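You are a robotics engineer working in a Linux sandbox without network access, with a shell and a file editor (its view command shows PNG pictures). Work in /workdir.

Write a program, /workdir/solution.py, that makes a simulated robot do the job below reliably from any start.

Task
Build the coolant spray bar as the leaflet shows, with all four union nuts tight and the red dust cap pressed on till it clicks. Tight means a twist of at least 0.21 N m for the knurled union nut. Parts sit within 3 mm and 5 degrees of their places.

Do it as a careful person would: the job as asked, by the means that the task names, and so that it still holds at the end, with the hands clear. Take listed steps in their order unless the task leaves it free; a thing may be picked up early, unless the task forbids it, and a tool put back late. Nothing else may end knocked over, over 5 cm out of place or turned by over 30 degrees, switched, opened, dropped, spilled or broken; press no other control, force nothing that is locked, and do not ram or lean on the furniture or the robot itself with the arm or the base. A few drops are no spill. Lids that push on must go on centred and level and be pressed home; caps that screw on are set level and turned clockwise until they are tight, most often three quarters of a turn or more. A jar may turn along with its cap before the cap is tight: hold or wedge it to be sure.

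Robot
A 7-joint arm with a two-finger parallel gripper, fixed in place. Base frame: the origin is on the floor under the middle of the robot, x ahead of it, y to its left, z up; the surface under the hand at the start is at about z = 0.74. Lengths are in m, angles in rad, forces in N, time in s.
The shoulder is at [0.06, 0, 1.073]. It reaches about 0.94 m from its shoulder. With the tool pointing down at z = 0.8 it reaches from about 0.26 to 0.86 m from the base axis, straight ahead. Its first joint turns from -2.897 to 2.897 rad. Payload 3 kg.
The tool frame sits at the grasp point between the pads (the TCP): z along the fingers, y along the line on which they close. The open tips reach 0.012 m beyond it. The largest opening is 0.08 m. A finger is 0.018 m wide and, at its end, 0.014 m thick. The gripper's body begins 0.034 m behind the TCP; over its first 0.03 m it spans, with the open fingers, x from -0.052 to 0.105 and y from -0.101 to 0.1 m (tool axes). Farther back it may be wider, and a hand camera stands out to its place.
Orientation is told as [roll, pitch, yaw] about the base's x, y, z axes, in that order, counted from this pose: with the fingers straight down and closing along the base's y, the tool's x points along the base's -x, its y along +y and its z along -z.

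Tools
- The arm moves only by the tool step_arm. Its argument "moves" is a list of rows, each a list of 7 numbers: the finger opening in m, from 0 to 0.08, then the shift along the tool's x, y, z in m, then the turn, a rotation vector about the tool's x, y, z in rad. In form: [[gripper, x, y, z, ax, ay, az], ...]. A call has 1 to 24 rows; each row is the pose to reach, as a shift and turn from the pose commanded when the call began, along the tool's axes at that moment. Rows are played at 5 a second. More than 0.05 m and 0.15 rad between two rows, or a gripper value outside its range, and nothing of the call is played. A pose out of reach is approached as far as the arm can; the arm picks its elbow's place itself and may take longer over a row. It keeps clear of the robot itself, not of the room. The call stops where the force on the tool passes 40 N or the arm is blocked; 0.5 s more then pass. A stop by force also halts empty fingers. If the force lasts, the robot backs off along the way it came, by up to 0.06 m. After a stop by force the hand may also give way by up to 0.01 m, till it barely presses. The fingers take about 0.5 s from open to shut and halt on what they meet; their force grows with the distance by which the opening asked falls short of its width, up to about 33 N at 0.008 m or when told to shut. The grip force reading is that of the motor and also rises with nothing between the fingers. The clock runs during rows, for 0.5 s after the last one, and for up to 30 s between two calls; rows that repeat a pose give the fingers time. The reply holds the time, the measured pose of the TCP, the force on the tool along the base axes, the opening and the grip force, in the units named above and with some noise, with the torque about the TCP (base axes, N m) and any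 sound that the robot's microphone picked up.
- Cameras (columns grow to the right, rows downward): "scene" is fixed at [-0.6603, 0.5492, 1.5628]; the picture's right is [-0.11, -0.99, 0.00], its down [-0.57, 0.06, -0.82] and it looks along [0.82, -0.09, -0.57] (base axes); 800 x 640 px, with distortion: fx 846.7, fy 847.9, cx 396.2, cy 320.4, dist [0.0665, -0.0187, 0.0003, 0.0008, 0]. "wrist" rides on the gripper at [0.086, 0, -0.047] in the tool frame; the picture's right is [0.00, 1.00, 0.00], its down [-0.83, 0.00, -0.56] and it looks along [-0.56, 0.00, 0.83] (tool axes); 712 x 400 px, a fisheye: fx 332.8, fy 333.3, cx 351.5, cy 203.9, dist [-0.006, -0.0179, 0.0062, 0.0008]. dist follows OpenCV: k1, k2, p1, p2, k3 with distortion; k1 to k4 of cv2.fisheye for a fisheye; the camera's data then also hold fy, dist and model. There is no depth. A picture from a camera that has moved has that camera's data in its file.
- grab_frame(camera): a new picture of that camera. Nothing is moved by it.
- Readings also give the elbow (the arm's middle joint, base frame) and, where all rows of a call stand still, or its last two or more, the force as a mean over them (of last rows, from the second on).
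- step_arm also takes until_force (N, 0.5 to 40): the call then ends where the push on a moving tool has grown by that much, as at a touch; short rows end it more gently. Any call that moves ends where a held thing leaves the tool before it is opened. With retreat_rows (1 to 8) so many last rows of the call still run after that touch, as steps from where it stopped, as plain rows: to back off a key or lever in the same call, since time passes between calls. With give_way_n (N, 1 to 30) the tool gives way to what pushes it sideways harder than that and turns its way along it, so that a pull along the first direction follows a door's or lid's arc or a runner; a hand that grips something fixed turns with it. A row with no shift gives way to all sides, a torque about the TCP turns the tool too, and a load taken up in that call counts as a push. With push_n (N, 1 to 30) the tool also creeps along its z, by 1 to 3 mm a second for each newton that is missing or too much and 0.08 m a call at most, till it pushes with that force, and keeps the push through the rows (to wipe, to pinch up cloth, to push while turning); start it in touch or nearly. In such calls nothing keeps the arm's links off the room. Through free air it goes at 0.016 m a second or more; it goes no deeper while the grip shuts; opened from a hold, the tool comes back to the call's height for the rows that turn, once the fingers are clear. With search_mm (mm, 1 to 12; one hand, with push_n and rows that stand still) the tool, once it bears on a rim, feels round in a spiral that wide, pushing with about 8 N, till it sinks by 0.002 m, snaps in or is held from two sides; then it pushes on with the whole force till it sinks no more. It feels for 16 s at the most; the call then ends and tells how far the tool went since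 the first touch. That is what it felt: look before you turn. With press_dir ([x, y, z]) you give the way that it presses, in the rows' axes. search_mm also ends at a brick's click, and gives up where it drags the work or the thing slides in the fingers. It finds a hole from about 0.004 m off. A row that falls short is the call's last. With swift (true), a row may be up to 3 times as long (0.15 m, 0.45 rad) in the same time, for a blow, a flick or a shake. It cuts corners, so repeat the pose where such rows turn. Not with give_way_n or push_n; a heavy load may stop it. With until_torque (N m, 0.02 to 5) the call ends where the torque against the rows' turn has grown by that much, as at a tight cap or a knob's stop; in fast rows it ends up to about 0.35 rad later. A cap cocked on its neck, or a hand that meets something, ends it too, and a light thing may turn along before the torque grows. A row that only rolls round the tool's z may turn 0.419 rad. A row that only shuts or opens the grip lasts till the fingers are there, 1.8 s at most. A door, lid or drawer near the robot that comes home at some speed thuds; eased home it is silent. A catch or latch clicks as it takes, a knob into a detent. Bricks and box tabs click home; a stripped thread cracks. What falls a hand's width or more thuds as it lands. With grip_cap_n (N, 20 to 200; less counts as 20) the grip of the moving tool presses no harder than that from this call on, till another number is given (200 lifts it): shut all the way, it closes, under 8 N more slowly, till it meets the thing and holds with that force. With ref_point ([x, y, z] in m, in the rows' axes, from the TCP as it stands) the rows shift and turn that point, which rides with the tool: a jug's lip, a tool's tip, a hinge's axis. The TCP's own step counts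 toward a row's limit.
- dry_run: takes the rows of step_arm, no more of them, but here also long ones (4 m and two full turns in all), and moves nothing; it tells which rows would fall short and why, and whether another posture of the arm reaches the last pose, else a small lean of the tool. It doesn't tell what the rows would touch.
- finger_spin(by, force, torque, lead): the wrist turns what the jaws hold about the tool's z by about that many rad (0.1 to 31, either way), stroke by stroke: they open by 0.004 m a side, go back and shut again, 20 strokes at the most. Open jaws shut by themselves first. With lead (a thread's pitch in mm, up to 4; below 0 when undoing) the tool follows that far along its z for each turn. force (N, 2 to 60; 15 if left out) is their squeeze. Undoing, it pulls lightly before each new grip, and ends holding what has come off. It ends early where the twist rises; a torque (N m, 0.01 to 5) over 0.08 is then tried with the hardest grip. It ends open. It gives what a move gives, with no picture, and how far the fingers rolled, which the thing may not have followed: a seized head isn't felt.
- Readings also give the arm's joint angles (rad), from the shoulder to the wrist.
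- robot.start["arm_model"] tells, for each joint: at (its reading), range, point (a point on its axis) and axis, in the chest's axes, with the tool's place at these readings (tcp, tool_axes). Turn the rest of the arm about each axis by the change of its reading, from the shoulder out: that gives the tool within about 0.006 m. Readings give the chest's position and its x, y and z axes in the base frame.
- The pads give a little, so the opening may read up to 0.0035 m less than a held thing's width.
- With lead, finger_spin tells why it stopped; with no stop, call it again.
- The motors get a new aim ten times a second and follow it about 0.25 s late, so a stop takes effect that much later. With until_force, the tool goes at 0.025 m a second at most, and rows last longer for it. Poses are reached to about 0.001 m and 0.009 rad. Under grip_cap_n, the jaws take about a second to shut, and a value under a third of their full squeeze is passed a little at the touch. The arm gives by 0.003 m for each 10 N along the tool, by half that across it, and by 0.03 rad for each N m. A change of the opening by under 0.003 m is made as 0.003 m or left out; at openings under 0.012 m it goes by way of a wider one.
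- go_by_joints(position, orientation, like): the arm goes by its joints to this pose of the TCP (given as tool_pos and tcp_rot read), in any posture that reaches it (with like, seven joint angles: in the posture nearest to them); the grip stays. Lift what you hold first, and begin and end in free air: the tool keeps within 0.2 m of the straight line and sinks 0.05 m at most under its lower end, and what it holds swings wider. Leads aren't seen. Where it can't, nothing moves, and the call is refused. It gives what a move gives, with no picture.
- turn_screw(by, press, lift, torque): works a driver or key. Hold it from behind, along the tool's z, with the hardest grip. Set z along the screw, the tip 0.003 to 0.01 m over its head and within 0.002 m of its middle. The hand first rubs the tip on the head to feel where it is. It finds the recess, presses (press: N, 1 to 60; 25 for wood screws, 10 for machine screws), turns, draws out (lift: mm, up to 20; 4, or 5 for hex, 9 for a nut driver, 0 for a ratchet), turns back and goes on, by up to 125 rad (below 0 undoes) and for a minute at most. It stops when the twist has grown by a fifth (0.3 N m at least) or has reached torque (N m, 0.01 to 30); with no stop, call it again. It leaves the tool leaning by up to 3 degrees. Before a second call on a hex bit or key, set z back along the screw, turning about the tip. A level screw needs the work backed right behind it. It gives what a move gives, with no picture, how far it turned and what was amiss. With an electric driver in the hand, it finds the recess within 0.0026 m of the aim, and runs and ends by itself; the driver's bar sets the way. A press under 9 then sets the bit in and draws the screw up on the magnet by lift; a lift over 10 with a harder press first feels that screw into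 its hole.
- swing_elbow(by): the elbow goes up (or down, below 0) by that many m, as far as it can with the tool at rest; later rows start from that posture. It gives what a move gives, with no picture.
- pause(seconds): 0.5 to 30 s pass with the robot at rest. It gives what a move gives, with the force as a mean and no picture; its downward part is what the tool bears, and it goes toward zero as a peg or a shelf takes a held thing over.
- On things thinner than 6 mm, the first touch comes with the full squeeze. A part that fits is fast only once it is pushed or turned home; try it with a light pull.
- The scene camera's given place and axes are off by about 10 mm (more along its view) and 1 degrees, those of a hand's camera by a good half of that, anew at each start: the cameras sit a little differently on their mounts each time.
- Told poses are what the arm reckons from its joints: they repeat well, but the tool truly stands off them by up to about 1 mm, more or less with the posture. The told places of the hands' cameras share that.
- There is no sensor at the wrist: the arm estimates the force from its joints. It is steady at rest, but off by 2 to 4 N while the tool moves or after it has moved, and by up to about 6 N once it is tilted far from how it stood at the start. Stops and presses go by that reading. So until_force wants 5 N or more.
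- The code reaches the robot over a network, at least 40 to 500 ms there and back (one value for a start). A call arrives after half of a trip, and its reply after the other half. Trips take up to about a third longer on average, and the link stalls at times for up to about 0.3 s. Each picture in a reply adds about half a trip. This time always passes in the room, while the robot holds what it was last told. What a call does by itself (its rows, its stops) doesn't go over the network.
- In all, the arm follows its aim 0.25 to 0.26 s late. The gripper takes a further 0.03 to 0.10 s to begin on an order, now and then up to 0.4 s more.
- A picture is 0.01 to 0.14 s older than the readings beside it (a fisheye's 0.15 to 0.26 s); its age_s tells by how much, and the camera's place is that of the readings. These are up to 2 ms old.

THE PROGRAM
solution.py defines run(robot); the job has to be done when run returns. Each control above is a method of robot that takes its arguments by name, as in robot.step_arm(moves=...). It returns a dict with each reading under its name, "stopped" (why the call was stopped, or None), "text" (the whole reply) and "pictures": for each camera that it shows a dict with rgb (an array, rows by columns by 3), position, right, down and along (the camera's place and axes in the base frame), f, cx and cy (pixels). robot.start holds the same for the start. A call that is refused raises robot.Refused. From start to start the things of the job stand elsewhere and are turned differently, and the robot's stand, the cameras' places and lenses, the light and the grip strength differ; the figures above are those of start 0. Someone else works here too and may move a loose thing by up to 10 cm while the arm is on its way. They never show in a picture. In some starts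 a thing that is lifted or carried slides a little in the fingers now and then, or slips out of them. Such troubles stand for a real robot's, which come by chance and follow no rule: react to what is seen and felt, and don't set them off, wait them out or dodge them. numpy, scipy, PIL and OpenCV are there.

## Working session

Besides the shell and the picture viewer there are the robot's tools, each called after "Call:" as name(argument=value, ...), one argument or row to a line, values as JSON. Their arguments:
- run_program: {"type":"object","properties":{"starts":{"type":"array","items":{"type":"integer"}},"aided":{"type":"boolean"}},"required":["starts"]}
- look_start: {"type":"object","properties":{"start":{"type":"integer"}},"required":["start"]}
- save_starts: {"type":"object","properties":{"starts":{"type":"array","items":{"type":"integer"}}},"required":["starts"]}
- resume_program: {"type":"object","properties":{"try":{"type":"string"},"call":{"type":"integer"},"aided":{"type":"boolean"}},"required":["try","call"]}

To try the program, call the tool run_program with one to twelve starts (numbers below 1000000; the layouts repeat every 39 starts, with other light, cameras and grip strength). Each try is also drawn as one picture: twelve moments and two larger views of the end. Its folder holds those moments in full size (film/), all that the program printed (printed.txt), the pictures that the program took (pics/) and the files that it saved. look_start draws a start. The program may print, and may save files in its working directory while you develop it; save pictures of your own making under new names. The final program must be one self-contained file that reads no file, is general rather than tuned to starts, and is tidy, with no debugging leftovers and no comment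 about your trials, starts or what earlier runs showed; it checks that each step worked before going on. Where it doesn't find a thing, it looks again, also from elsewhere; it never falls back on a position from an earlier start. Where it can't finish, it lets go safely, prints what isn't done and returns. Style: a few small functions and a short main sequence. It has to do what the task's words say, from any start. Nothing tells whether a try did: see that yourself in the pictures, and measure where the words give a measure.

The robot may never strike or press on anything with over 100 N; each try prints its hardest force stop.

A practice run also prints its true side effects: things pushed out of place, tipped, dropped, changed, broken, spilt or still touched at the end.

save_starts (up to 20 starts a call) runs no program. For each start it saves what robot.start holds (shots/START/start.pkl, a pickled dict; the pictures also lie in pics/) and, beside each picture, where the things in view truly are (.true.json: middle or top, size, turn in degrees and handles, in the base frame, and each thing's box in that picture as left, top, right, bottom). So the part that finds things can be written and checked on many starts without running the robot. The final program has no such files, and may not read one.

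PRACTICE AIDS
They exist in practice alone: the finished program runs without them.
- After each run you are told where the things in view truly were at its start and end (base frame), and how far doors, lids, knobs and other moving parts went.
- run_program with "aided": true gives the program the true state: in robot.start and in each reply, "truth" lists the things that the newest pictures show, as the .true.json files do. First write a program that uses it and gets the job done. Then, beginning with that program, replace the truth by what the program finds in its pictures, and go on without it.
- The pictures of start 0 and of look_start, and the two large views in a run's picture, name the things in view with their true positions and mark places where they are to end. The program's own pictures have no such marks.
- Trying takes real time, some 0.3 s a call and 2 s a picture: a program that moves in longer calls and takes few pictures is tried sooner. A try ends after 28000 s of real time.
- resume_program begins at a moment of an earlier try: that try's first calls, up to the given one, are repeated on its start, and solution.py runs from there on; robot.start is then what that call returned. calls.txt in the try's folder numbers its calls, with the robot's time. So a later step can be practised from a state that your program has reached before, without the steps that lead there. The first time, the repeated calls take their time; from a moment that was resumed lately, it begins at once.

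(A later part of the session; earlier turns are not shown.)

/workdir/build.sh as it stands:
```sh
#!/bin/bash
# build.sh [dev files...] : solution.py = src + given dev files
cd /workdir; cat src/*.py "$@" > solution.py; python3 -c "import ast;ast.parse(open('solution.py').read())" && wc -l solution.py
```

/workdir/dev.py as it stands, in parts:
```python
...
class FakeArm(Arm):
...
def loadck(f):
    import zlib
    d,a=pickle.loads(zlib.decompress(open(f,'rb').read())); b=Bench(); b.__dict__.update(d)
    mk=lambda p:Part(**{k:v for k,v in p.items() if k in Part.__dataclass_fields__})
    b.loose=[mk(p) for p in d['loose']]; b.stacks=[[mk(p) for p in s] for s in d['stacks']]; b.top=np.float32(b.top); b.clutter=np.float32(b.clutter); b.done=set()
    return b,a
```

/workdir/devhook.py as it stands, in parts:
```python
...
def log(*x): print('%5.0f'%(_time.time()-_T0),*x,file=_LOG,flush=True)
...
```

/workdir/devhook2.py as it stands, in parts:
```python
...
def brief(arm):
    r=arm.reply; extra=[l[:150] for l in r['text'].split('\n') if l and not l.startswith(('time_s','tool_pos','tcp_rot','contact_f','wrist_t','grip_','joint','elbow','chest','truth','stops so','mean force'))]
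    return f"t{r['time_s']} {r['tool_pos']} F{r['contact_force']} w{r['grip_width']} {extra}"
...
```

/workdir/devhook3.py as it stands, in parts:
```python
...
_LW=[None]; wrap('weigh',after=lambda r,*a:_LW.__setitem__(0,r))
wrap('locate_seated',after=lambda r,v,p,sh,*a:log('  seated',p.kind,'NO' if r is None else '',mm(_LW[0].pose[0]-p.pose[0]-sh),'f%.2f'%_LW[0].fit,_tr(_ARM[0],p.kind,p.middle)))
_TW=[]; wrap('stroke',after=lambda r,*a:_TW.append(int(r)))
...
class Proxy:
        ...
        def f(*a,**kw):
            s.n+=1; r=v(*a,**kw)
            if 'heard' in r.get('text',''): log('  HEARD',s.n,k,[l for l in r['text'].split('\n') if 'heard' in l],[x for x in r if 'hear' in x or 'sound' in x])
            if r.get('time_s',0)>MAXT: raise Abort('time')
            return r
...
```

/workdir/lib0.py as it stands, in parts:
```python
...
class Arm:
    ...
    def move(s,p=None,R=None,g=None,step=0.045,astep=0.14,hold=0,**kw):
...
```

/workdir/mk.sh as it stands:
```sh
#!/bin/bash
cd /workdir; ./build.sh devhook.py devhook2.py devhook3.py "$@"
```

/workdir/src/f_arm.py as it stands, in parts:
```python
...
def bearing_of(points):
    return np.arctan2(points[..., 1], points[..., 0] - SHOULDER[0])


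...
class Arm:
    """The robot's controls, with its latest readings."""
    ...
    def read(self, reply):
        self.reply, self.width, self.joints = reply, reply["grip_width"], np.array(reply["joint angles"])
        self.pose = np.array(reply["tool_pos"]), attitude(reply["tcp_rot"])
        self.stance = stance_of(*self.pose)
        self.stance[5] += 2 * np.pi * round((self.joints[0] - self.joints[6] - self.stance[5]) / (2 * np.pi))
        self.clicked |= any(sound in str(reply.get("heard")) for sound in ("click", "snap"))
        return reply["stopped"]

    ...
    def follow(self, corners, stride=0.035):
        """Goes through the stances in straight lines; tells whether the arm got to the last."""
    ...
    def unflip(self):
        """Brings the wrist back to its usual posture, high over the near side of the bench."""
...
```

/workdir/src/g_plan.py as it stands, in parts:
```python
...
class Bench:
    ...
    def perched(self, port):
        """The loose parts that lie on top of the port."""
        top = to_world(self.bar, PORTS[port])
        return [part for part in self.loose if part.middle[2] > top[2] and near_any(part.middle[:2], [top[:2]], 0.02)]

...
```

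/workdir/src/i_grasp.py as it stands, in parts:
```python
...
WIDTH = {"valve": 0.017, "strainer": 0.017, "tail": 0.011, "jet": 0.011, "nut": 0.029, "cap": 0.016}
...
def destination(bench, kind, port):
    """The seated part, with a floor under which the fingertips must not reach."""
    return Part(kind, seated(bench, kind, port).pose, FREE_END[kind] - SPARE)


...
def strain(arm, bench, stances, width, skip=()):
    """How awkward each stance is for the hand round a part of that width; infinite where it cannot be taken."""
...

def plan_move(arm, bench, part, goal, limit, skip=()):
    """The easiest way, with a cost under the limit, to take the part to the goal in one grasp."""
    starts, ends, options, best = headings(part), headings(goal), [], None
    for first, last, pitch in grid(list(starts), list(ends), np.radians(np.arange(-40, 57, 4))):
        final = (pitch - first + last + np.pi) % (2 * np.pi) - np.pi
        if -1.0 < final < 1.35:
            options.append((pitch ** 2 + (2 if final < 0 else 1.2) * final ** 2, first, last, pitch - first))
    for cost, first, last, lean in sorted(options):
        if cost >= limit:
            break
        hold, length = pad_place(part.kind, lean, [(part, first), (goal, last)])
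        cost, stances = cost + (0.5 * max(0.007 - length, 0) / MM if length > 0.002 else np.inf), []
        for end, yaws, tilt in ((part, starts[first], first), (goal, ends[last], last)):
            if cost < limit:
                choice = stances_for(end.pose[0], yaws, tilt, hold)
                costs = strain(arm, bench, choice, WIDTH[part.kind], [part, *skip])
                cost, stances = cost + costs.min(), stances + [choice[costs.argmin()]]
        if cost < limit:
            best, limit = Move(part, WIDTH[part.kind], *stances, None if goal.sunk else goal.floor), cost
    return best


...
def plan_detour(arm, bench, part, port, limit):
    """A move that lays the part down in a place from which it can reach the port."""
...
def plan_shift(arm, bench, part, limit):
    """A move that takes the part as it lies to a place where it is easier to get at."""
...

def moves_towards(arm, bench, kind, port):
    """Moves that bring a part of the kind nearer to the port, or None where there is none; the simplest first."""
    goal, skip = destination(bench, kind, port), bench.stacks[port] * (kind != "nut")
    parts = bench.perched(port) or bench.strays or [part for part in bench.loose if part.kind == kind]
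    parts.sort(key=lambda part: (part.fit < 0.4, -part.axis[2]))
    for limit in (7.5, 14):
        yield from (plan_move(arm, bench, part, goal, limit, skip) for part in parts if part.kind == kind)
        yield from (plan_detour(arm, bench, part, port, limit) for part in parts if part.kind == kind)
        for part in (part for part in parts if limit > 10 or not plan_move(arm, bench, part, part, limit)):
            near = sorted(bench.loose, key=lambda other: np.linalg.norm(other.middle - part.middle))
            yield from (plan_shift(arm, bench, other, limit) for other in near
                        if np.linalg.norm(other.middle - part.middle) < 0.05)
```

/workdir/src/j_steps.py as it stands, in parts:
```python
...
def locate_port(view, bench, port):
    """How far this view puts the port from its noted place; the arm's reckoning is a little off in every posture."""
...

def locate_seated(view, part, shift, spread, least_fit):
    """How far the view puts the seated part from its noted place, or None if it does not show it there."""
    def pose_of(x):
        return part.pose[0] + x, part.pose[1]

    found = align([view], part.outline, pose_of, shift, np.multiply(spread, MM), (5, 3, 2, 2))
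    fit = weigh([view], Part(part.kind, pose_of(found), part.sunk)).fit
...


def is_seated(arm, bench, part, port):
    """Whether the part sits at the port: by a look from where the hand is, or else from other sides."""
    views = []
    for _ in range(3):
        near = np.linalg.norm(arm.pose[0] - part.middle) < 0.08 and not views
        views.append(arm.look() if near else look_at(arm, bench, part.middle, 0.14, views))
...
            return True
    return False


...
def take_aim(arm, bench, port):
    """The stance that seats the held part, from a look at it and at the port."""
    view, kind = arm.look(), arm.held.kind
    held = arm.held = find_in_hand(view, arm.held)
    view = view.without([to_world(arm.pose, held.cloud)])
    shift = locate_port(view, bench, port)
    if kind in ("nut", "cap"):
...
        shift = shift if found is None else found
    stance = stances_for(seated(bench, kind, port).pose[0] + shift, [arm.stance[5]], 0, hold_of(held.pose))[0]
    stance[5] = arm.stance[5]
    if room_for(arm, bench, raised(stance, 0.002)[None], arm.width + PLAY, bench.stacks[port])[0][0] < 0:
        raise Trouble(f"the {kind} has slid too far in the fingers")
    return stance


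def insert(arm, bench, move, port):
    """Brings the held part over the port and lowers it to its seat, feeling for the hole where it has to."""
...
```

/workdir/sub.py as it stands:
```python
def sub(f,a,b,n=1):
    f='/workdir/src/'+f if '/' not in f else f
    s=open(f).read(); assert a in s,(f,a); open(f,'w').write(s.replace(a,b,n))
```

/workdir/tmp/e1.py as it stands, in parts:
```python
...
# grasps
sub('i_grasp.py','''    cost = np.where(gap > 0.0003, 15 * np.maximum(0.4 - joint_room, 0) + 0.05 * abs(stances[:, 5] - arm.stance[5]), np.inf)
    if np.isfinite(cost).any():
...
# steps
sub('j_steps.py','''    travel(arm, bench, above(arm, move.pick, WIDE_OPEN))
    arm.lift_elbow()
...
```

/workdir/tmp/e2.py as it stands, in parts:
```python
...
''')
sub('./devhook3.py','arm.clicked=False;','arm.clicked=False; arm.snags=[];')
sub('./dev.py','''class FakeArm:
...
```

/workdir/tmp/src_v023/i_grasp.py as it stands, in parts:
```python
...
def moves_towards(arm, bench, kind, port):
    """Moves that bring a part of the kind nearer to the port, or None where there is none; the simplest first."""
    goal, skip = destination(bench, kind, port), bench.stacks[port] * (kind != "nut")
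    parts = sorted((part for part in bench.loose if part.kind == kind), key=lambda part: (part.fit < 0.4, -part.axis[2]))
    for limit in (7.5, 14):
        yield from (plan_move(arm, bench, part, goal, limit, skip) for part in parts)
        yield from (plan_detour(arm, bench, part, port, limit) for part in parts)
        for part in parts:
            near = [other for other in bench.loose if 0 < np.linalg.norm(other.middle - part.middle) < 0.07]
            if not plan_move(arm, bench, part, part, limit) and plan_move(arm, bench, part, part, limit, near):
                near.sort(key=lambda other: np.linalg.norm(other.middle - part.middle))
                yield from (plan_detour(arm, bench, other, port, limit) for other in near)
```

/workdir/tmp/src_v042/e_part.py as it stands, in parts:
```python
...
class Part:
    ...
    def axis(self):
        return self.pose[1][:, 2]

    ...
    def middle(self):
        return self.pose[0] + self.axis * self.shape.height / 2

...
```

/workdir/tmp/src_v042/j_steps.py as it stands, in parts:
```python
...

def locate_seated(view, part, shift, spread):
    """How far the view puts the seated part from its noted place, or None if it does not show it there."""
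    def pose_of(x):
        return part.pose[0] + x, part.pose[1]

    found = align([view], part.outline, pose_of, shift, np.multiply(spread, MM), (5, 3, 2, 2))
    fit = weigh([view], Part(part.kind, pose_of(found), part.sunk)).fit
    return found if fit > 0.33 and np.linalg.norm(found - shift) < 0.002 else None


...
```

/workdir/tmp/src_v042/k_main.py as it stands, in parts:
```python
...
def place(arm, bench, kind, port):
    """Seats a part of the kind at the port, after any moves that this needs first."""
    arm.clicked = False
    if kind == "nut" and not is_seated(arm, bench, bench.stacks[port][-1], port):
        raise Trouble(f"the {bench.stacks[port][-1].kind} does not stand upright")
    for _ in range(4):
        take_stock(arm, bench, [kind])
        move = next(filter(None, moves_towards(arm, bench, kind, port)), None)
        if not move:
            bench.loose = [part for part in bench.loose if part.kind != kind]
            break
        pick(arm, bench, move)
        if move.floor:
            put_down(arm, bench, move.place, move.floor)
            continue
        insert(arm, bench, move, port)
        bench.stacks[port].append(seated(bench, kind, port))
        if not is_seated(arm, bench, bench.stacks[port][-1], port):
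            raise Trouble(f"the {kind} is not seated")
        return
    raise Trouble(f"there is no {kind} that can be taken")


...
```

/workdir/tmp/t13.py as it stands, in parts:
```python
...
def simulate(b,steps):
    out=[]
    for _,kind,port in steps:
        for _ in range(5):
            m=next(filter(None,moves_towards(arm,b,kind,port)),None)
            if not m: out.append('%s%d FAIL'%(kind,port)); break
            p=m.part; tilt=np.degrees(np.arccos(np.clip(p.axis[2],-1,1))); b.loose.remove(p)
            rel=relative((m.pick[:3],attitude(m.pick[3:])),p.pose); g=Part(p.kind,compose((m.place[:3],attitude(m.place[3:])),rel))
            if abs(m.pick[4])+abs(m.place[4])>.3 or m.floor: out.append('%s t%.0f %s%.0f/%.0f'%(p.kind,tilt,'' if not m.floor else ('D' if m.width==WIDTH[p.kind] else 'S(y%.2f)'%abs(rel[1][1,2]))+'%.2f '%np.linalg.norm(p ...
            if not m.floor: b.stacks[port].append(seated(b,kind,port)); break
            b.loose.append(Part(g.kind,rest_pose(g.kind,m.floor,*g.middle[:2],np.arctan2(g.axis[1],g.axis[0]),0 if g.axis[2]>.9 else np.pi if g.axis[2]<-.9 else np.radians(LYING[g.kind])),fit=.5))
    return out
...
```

```bash
cd /workdir && cut -c1-420 runs/043_start14/log.txt
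```

```text
    2 refused it found no way there; nothing moved
    2 [ 0.525  0.075  0.614  2.321 -0.447  0.389  0.674] [ 0.3007  0.5304  1.     -0.005  -0.419   0.839 ]
    3 True [ 0.67   0.311  0.407  2.295 -0.946  0.237  1.082] [ 0.2991  0.5296  0.8999  0.007  -0.421   0.841 ]
    5 True [ 0.44   0.515  0.707  1.963 -0.935  1.26  -0.651] [ 0.4002  0.4504  0.9006 -0.002   0.599   2.299 ]
    5 False
    5   UNFLIP [ 0.4    0.45   0.901 -0.002  0.599  2.299] [ 0.44  0.52  0.71  1.96 -0.94  1.26 -0.65]
    9   unflipped [0.349 0.383 1.1   0.004 0.    0.923] [ 0.89 -0.22  0.03  2.24  0.01  1.12 -0.  ]
    9 t15.3 [0.3486, 0.3829, 1.0999] F[-0.2, 0.4, -0.9] w0.08 []
   11 True [ 1.002  0.405  0.079  1.991 -0.684  1.089 -0.794] [ 0.4006  0.4504  0.9002 -0.002   0.604   2.302 ]
   13   SHORT from [ 0.401  0.45   0.9   -0.002  0.604  2.302] to [0.7 0.7 0.9 0.  0.  2.3] at [0.585 0.602 0.899 0.    0.23  2.298] q [ 0.88  1.29  0.11  0.44 -0.33  1.47 -1.34] ['out of reach, approached as far as the arm can: row 8 (row 8: the arm is stretched; short by 0.021 m and 0.035 rad)']
   13 False [ 0.881  1.286  0.108  0.442 -0.333  1.466 -1.34 ] [0.5851 0.6024 0.8993 0.     0.23   2.298 ] time_s: 21.5
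tool_pos: [0.5851, 0.6024, 0.8993]
tcp_rot: [0.0, 0.23, 2.298]
contact_force: [2.0, -0.5, -1.7]
wrist_torque: [0.17, -0.02, -0.2]
grip_width: 0.08
grip_force: 0.1
joint angles: [0.881, 1.286, 0.108, 0.442, -0.333, 1.466, -1.34]
elbow: [0.261, 0.2572, 1.0831]
out of reach, approached as far as the arm can: row 8 (row 8: the arm is stretched; short by 0.021 m and 0.035 rad)
joints allow a turn about the tool's z of: [3.491, -2.269]
chest position: [-0.0001, 0.0001, 1.0731]
chest axes: [[1.0, 0.0, 0.0], [0.0, 1.0, 0.0], [0.0, 0.0, 1.0]]
   13 end 21.5
```

```bash
cd /workdir && sed -n 212,222p runs/042_start14/log.txt | grep aim; cat > tmp/x9.py <<'E'
def main(robot):
    arm=Arm(Proxy(robot))
    a=np.array([0.69,0.37,0.9,0,-0.84,1.31]); st=np.array([0.28,0.53,0.88,0,-0.42,0.84])
    arm.read(arm.robot.go_by_joints(position=a[:3].tolist(),orientation=a[3:].tolist(),like=[0.12,0.78,0.43,1.74,1.2,0.38,-2.04]))
    log(arm.joints,arm.stance)
    log(arm.follow([st]),arm.joints,arm.stance)
    if not arm.flipped:
        for q in ([1.0,0.7,0.2,1.8,2.0,-0.3,-1.98],[1.23,0.66,0.14,1.81,2.37,-0.41,-1.98]):
            try: arm.read(arm.robot.go_by_joints(position=st[:3].tolist(),orientation=st[3:].tolist(),like=q))
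            except Exception as e: log('refused',e)
            log(arm.joints)
    log(arm.follow([np.array([.4,.45,.88,0,.6,2.3])]),arm.joints,arm.stance)
    log(arm.flipped); arm.unflip(); log(brief(arm))
    log(arm.follow([st]),arm.joints,arm.stance)
E
./mk.sh tmp/x9.py
```

```text
 2140   aim [682.1, 360.7, 807.9] [  0.  -48.2  75.2]
1787 solution.py
```

Call:
run_program(
  starts=[14],
  aided=true,
)

```text
start 14: the program ran to its end; ended at 24 s after 11 calls; force stops 0; side effects: none; picture: runs/044_start14/film.png
truly, at the start (base frame, m): spray bar body middle [0.623, 0.429, 0.766], turned -47.0 degrees; white check valve middle [0.33, 0.504, 0.748], turned 158.0 degrees; steel hose tail middle [0.283, 0.538, 0.747], turned 130.0 degrees; blue strainer middle [0.515, 0.524, 0.748], turned -145.0 degrees; brass spray jet middle [0.336, 0.472, 0.752], turned 118.0 degrees; blue strainer middle [0.214, 0.612, 0.751], turned -158.0 degrees; brass spray jet middle [0.484, 0.569, 0.767], turned -84.0 degrees; blue strainer middle [0.343, 0.598, 0.756], turned -67.0 degrees; brass spray jet middle [0.385, 0.457, 0.752], turned -22.0 degrees; knurled union nut middle [0.774, 0.253, 0.769], turned 125.0 degrees; knurled union nut middle [0.777, 0.125, 0.769], turned -9.0 degrees; knurled union nut middle [0.733, 0.306, 0.769], turned -5.0 degrees; knurled union nut middle [0.68, 0.126, 0.751], turned -140.0 degrees; red dust cap middle [0.878, 0.06, 0.748], turned -107.0 degrees
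truly, at the end (base frame, m): spray bar body middle [0.623, 0.429, 0.766], turned -47.0 degrees; white check valve middle [0.33, 0.504, 0.748], turned 158.0 degrees; steel hose tail middle [0.283, 0.538, 0.747], turned 130.0 degrees; blue strainer middle [0.515, 0.524, 0.748], turned -145.0 degrees; brass spray jet middle [0.336, 0.472, 0.752], turned 118.0 degrees; blue strainer middle [0.214, 0.612, 0.751], turned -158.0 degrees; brass spray jet middle [0.484, 0.569, 0.767], turned -84.0 degrees; blue strainer middle [0.343, 0.598, 0.756], turned -67.0 degrees; brass spray jet middle [0.385, 0.457, 0.752], turned -22.0 degrees; knurled union nut middle [0.774, 0.253, 0.769], turned 125.0 degrees; knurled union nut middle [0.777, 0.125, 0.769], turned -9.0 degrees; knurled union nut middle [0.733, 0.306, 0.769], turned -5.0 degrees; knurled union nut middle [0.68, 0.126, 0.751], turned -140.0 degrees; red dust cap middle [0.878, 0.06, 0.748], turned -107.0 degrees; black parts board middle [0.396, 0.608, 0.749], turned -45.0 degrees
```

```bash
cd /workdir && cut -c1-420 runs/044_start14/log.txt
```

```text
    2 [ 0.22   0.653  0.305  1.747  1.19   0.475 -1.913] [ 0.69    0.3703  0.8994  0.     -0.838   1.31  ]
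    3   posture 1 [ 0.28  0.53  0.88  0.   -0.42  0.84] err [-0.4 -0.7  0.7] q [ 2.04  0.46 -0.74  2.34  0.74  0.12 -0.15] plan [ 1.21  0.31 -0.1   2.34 -0.74  0.12  1.  ]
    3 True [ 2.044  0.457 -0.738  2.34   0.74   0.119 -0.147] [ 0.2796  0.5293  0.8807  0.004  -0.421   0.839 ]
    6 [ 0.92   0.592  0.518  1.862  2.161 -0.571 -1.868]
    7 [ 1.035  0.572  0.367  1.827  2.32  -0.534 -1.998]
    8   SHORT from [ 0.28   0.53   0.88  -0.002 -0.417  0.838] to [0.4  0.45 0.88 0.   0.6  2.3 ] at [ 0.294  0.518  0.878 -0.005 -0.307  1.03 ] q [ 1.05  0.6   0.19  1.7   2.85 -0.57 -2.75] ['out of reach, approached as far as the arm can: row 3 (row 3: joint 5, 6 at its end (1 is at the shoulder); short by 0.01 m and 0.14 rad)']
    8 False [ 1.049  0.599  0.188  1.696  2.847 -0.571 -2.754] [ 0.2943  0.5178  0.8785 -0.005  -0.307   1.03  ]
    8 True
    8   UNFLIP [ 0.294  0.518  0.878 -0.005 -0.307  1.03 ] [ 1.05  0.6   0.19  1.7   2.85 -0.57 -2.75]
   14   unflipped [ 0.259  0.437  1.1   -0.005  0.     1.145] [ 1.08 -0.22  0.06  2.24  0.01  1.12 -0.01]
   14 t21.5 [0.2586, 0.437, 1.1001] F[1.6, 0.1, -2.0] w0.08 []
   16 True [ 1.311  0.312 -0.188  2.351 -0.62   0.103  0.909] [ 0.2788  0.5303  0.8799  0.005  -0.416   0.838 ]
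   16 end 23.9
```

```bash
cd /workdir && python3 - <<'E'
import re,glob,numpy as np,collections
for d in sorted(glob.glob('/workdir/runs/042_*')):
    F=collections.defaultdict(list); ins=False; odd=[]
    for l in open(d+'/log.txt'):
        if 'IS_SEATED' in l: ins=True
        if 'done is_seated' in l: ins=False
        m=re.search(r'seated (\w+) (NO)? ?(\[.*?\]) f(\S+)  TRUE (\[.*?\]) t(\d+)',l)
        if m and ins:
            z=eval(m.group(5))[2]; k=m.group(1); t=int(m.group(6)); f=float(m.group(4))
            if t<=3 and z>785 and not (m.group(2) and f<.25): F[k].append(f)
            elif f>.2: odd.append((k,f,t,z))
    print(d[-7:],{k:(min(v),round(float(np.median(v)),2)) for k,v in F.items()},odd)
E
```

```text
_start0 {'valve': (0.58, 0.58), 'strainer': (0.6, 0.66), 'tail': (0.56, 0.56), 'jet': (0.6, 0.71)} []
start10 {'valve': (0.64, 0.64), 'strainer': (0.59, 0.65), 'tail': (0.6, 0.67), 'jet': (0.57, 0.68), 'nut': (0.46, 0.52), 'cap': (0.6, 0.61)} []
start11 {'valve': (0.62, 0.66), 'strainer': (0.57, 0.69), 'tail': (0.52, 0.56), 'jet': (0.62, 0.69), 'nut': (0.56, 0.56)} [('tail', 0.26, 96, 748.0), ('tail', 0.22, 96, 748.0), ('tail', 0.22, 96, 748.0), ('tail', 0.31, 96, 748.0)]
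start13 {} []
start14 {'valve': (0.65, 0.65), 'strainer': (0.53, 0.59)} []
start15 {'valve': (0.59, 0.59), 'strainer': (0.63, 0.66), 'tail': (0.64, 0.65), 'jet': (0.58, 0.68), 'nut': (0.48, 0.52), 'cap': (0.48, 0.49)} []
start16 {'valve': (0.62, 0.62), 'strainer': (0.61, 0.61)} []
start25 {'valve': (0.67, 0.67), 'strainer': (0.63, 0.74), 'tail': (0.62, 0.65), 'jet': (0.63, 0.68), 'nut': (0.52, 0.56), 'cap': (0.63, 0.65)} []
_start3 {'valve': (0.53, 0.53), 'strainer': (0.54, 0.57), 'tail': (0.46, 0.48), 'jet': (0.52, 0.59), 'nut': (0.46, 0.52)} []
_start4 {'valve': (0.61, 0.61), 'strainer': (0.62, 0.64), 'tail': (0.64, 0.68), 'jet': (0.62, 0.67), 'nut': (0.49, 0.53), 'cap': (0.58, 0.59)} []
_start5 {'valve': (0.45, 0.55), 'strainer': (0.62, 0.65), 'tail': (0.45, 0.53), 'jet': (0.59, 0.62), 'nut': (0.46, 0.5), 'cap': (0.57, 0.67)} [('tail', 0.3, 96, 747.0), ('tail', 0.22, 96, 747.0), ('tail', 0.23, 96, 747.0), ('tail', 0.26, 96, 747.0)]
_start8 {'valve': (0.6, 0.6), 'strainer': (0.56, 0.62), 'tail': (0.5, 0.56), 'jet': (0.36, 0.61), 'nut': (0.51, 0.53), 'cap': (0.54, 0.57)} [('jet', 0.37, 24, 812.0), ('jet', 0.4, 23, 812.0)]
```

```bash
cd /workdir && grep -B14 "tail is not seated" runs/042_start11/log.txt | cut -c1-200 | grep -v elbow; grep -B16 "tail is not seated" runs/042_start5/log.txt | cut -c1-200; python3 - <<'E'
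import re,glob,numpy as np,collections
n=collections.Counter()
for d in sorted(glob.glob('/workdir/runs/042_*')):
    kind='';L=open(d+'/log.txt').read().split('\n')
    for i,l in enumerate(L):
        m=re.search(r'PICK (\w+).*-> (\S+) .*pitch \[(.*)\]',l)
        if m: kind=m.group(1); pitch=float(m.group(3).split()[1])
        if 'done insert' in l and kind in('jet','tail'):
            s=next(x for x in L[i:] if ' seated ' in x); t=int(s.split(' t')[-1]) if 'TRUE' in s else -1
            n[kind,'vertical' if abs(pitch)<30 else 'corner','ok' if 0<=t<=3 and 'NO' not in s else 'BAD']+=1
print(n)
E
```

```text
 1292   inhand [1.6, 0.1, 26.3] -4.0 f0.33 [507.7, 427.4, 830.2]  TRUE [509.0, 426.0, 830.0] t0
 1292   port [-0.2, 1.6, 0.1]
 1292   aim [508.0, 427.1, 824.2] [  0.   -4.  134.8]
 1295   lower 0.8247 left 0.0 t750.6 [0.5082, 0.427, 0.8247] F[-2.4, 0.7, 0.8] w0.011 []
 1298   done insert None
 1298 IS_SEATED 753.5
 1301   port [-0.2, 1.5, 0.0]
 1301   seated tail NO [0.0, -0.3, -1.8] f0.26  TRUE [595.0, 530.0, 748.0] t96
 1307   port [-0.3, 1.5, -0.0]
 1307   seated tail NO [0.3, -0.1, -1.2] f0.15  TRUE [595.0, 530.0, 748.0] t96
 1314   port [-0.4, 1.4, 0.0]
 1314   seated tail NO [-0.3, -0.3, -1.9] f0.22  TRUE [595.0, 530.0, 748.0] t96
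 1314   done is_seated False
 1314   ! place Trouble('the tail is not seated')
 1249   inhand [9.0, 0.0, 32.1] -27.1 f0.38 [669.2, 460.4, 828.8]  TRUE [672.0, 466.0, 830.0] t12
 1249   port [0.1, 0.1, -0.2]
 1249   aim [666.3, 454.3, 828.4] [  0.  -27.1  60. ]
 1258   lower 0.8289 left 1.4 t779.1 [0.6666, 0.454, 0.8303] F[-0.2, -2.5, 3.2] w0.0102 []
 1262   done insert None
 1262 IS_SEATED 782.0
 1265   port [-0.1, 0.0, -0.0]
 1265   seated tail NO [-0.1, -0.1, 0.5] f0.13  TRUE [674.0, 381.0, 747.0] t96
 1268   posture 15 [ 0.66  0.46  0.89  0.   -0.3  -0.35] err [-0.2  0.2  0.2] q [ 1.35  1.06 -0.92  1.4   0.64  0.89  0.77] plan [ 0.72  0.79 -0.02  1.42 -0.34  0.81  1.28]
 1269   elbow [ 1.35  1.06 -0.92  1.4   0.64  0.89  0.77] [ 1.01  0.84 -0.41  1.42  0.04  0.79  1.07] [0.6 0.  0.4] 1.6
 1271   port [0.1, -0.2, 0.2]
 1271   seated tail NO [-0.2, 0.2, -2.2] f0.30  TRUE [674.0, 381.0, 747.0] t96
 1275   elbow [ 0.3   1.06  0.49  0.99 -0.15  1.24 -1.81] [ 0.39  1.03  0.32  0.99  0.01  1.24 -1.87] [-0.2  0.   0. ] 1.2
 1278   port [-0.2, 0.1, -0.1]
 1278   seated tail NO [0.4, 0.0, -2.0] f0.22  TRUE [674.0, 381.0, 747.0] t96
 1278   done is_seated False
 1278   ! place Trouble('the tail is not seated')
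Counter({('jet', 'vertical', 'ok'): 21, ('tail', 'vertical', 'ok'): 6, ('jet', 'corner', 'ok'): 5, ('tail', 'corner', 'ok'): 3, ('jet', 'vertical', 'BAD'): 2, ('tail', 'vertical', 'BAD'): 1, ('tail', 'corner', 'BAD'): 1})
```

```bash
cd /workdir && cat > tmp/e3.py <<'E'
import sys; sys.path.insert(0,'/workdir')
from sub import sub
sub('j_steps.py','''def locate_seated(view, part, shift, spread, least_fit):
    """How far the view puts the seated part from its noted place, or None if it does not show it there."""
''','''def locate_seated(view, part, shift, spread):
    """How far the view puts the seated part from its noted place, and how well it fits there (0 to 1)."""
''')
sub('j_steps.py','''    return found if fit > least_fit and np.linalg.norm(found - shift) < 0.002 else None
''','''    return found, fit * (np.linalg.norm(found - shift) < 0.002)
''')
sub('j_steps.py','''    """Whether the part sits at the port: by a look from where the hand is, or else from other sides."""
    views = []
''','''    """Whether the part sits at the port: plainly in one view, or fairly in views from three sides."""
    views, fits = [], []
''')
sub('j_steps.py','''        if locate_seated(views[-1], part, locate_port(views[-1], bench, port), (0.4, 0.4, 1), 0.42) is not None:
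            return True
    return False
''','''        fits.append(locate_seated(views[-1], part, locate_port(views[-1], bench, port), (0.4, 0.4, 1))[1])
        if fits[-1] > 0.44:
            return True
    return min(fits) > 0.34
''')
sub('j_steps.py','''        found = locate_seated(view, bench.stacks[port][1], shift, (0.4, 0.4, 0.05), 0.33)
        shift = shift if found is None else found
''','''        found, fit = locate_seated(view, bench.stacks[port][1], shift, (0.4, 0.4, 0.05))
        shift = found if fit > 0.33 else shift
''')
sub('./devhook3.py',"""log('  seated',p.kind,'NO' if r is None else '',""","""log('  seated',p.kind,'NO' if r[1]<.33 else '',""")
s=open('/workdir/src/i_grasp.py').read()
a=s.index('def moves_towards')
s=s[:a]+'''def moves_for(arm, bench, parts, kind, port):
    """Moves that bring one of the parts nearer to the port or out of the way, the simplest first; None for no move."""
    goal, skip = destination(bench, kind, port), bench.stacks[port] * (kind != "nut")
    for limit in (7.5, 14):
        yield from (plan_move(arm, bench, part, goal, limit, skip) for part in parts if part.kind == kind)
        yield from (plan_detour(arm, bench, part, port, limit) for part in parts if part.kind == kind)
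        for part in (part for part in parts if limit > 10 or not plan_move(arm, bench, part, part, limit)):
            near = sorted(bench.loose, key=lambda other: np.linalg.norm(other.middle - part.middle))
            yield from (plan_shift(arm, bench, other, limit) for other in near
                        if np.linalg.norm(other.middle - part.middle) < 0.05)


def next_move(arm, bench, kind, port):
    """The next move towards seating a part of the kind; what lies on the bar goes first, while there is room."""
    parts = sorted(bench.all_loose(kind), key=lambda part: (part.fit < 0.4, -part.axis[2]))
    groups = [bench.perched(port)] if bench.perched(port) else [bench.strays, parts]
    return next((move for group in groups for move in moves_for(arm, bench, group, kind, port) if move), None)
'''
s=s.replace('bench.all_loose(kind)','(part for part in bench.loose if part.kind == kind)').replace('''    parts = sorted((part for part in bench.loose if part.kind == kind), key=lambda part: (part.fit < 0.4, -part.axis[2]))
''','''    parts = [part for part in bench.loose if part.kind == kind]
    parts.sort(key=lambda part: (part.fit < 0.4, -part.axis[2]))
''')
open('/workdir/src/i_grasp.py','w').write(s)
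sub('k_main.py','next(filter(None, moves_towards(arm, bench, kind, port)), None)','next_move(arm, bench, kind, port)')
sub('./tmp/t13.py','next(filter(None,moves_towards(arm,b,kind,port)),None)','next_move(arm,b,kind,port)')
sub('i_grasp.py','''                costs = strain(arm, bench, choice, WIDTH[part.kind], [part, *skip])
''','''                costs = strain(arm, bench, choice, WIDTH[part.kind], [part, *skip])
                costs += edgeways(choice) * (end is goal and goal.sunk and part.kind in ("jet", "tail"))
''')
sub('i_grasp.py','''def plan_move(''','''def edgeways(stances):
    """How much the gap between the fingers points at the bench's near edge, should a part jump out through it."""
    return 0.5 * np.cos(stances[:, 5] - bearing_of(stances)) ** 2


def plan_move(''')
sub('i_grasp.py','''(end is goal and goal.sunk and part.kind in ("jet", "tail"))''','''(end is goal and part.kind in ("jet", "tail"))''')
E
python3 tmp/e3.py && ./mk.sh && grep -n "moves_towards" tmp/t17.py; sed -i 's/next(filter(None,moves_towards(\([^)]*\))),None)/next_move(\1)/' tmp/t17.py; cat tmp/t17.py; python3 - <<'E'
import sys; sys.path.insert(0,'/workdir')
from dev import *
import tmp.t13 as T
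b,a=loadck('runs/042_start0/ck_486.bin'); arm=FakeArm(0)
print([(p.kind,p.middle.round(3).tolist()) for p in b.loose if p.kind=='jet'],[[p.kind for p in s] for s in b.stacks])
for n in (2,1):
    b,a=loadck('runs/042_start0/ck_486.bin'); b.stacks[1]=b.stacks[1][:n]; t=time.time()
    m=next_move(arm,b,'jet',3 if n==2 else 1); print(n,time.time()-t,m and (m.width,m.pick,m.place,m.floor))
E
```

```text
1786 solution.py
import sys; sys.path.insert(0,'/workdir'); sys.path.insert(0,'/workdir/tmp')
from t13 import *
for d in ('runs/015_start5','runs/014_start7'):
    b=unpickle(d); print([(p.kind,p.middle.round(3),round(float(reach_of(p.middle)),3),p.axis.round(2)) for p in b.loose if p.kind=='cap'])
b,a=loadck('runs/023_start2/ck_639.bin')
print([(p.kind,p.middle.round(3),p.axis.round(2)) for p in b.loose],[len(s) for s in b.stacks])
print(simulate(b,[(0,'nut',i) for i in range(4) if len(b.stacks[i])<3]))
# random stress: a jet or nut anywhere near the bar / boards
rng=np.random.default_rng(0)
for d in ('runs/023_start13/ck_552.bin','runs/023_start27/ck_439.bin'):
  for k in range(14):
    b,a=loadck(d); b.stacks=[s[:2] for s in b.stacks]; b.stacks[3]=b.stacks[3][:1]; b.loose=[p for p in b.loose if p.kind!='jet']
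    while 1:
        spot=to_world(b.bar,np.r_[rng.uniform(-.13,.13),rng.uniform(-.05,.05),0])[:2]; f=b.ground(spot[None])[0]
        p=Part('jet',rest_pose('jet',f,*spot,rng.uniform(0,6.3),np.radians(102)),fit=.5)
        if b.gaps(p.cloud).min()>-1e-4 and f<.79: break
    b.loose.append(p); t0=time.time()
    print(to_local(b.bar,p.middle).round(3),(p.axis@b.bar[1]).round(2),simulate(b,[(0,'jet',3)]),'%.0fs'%(time.time()-t0),flush=True)
[('jet', [0.423, 0.387, 0.786])] [['valve', 'tail'], ['strainer', 'jet'], ['strainer', 'jet'], ['strainer']]
2 13.376414060592651 None
1 8.74936556816101 (0.011, array([0.4259, 0.3962, 0.7942, 0.    , 0.4887, 1.2423]), array([0.5942, 0.2731, 0.7738, 0.    , 0.4887, 1.7667]), np.float64(0.758))
```

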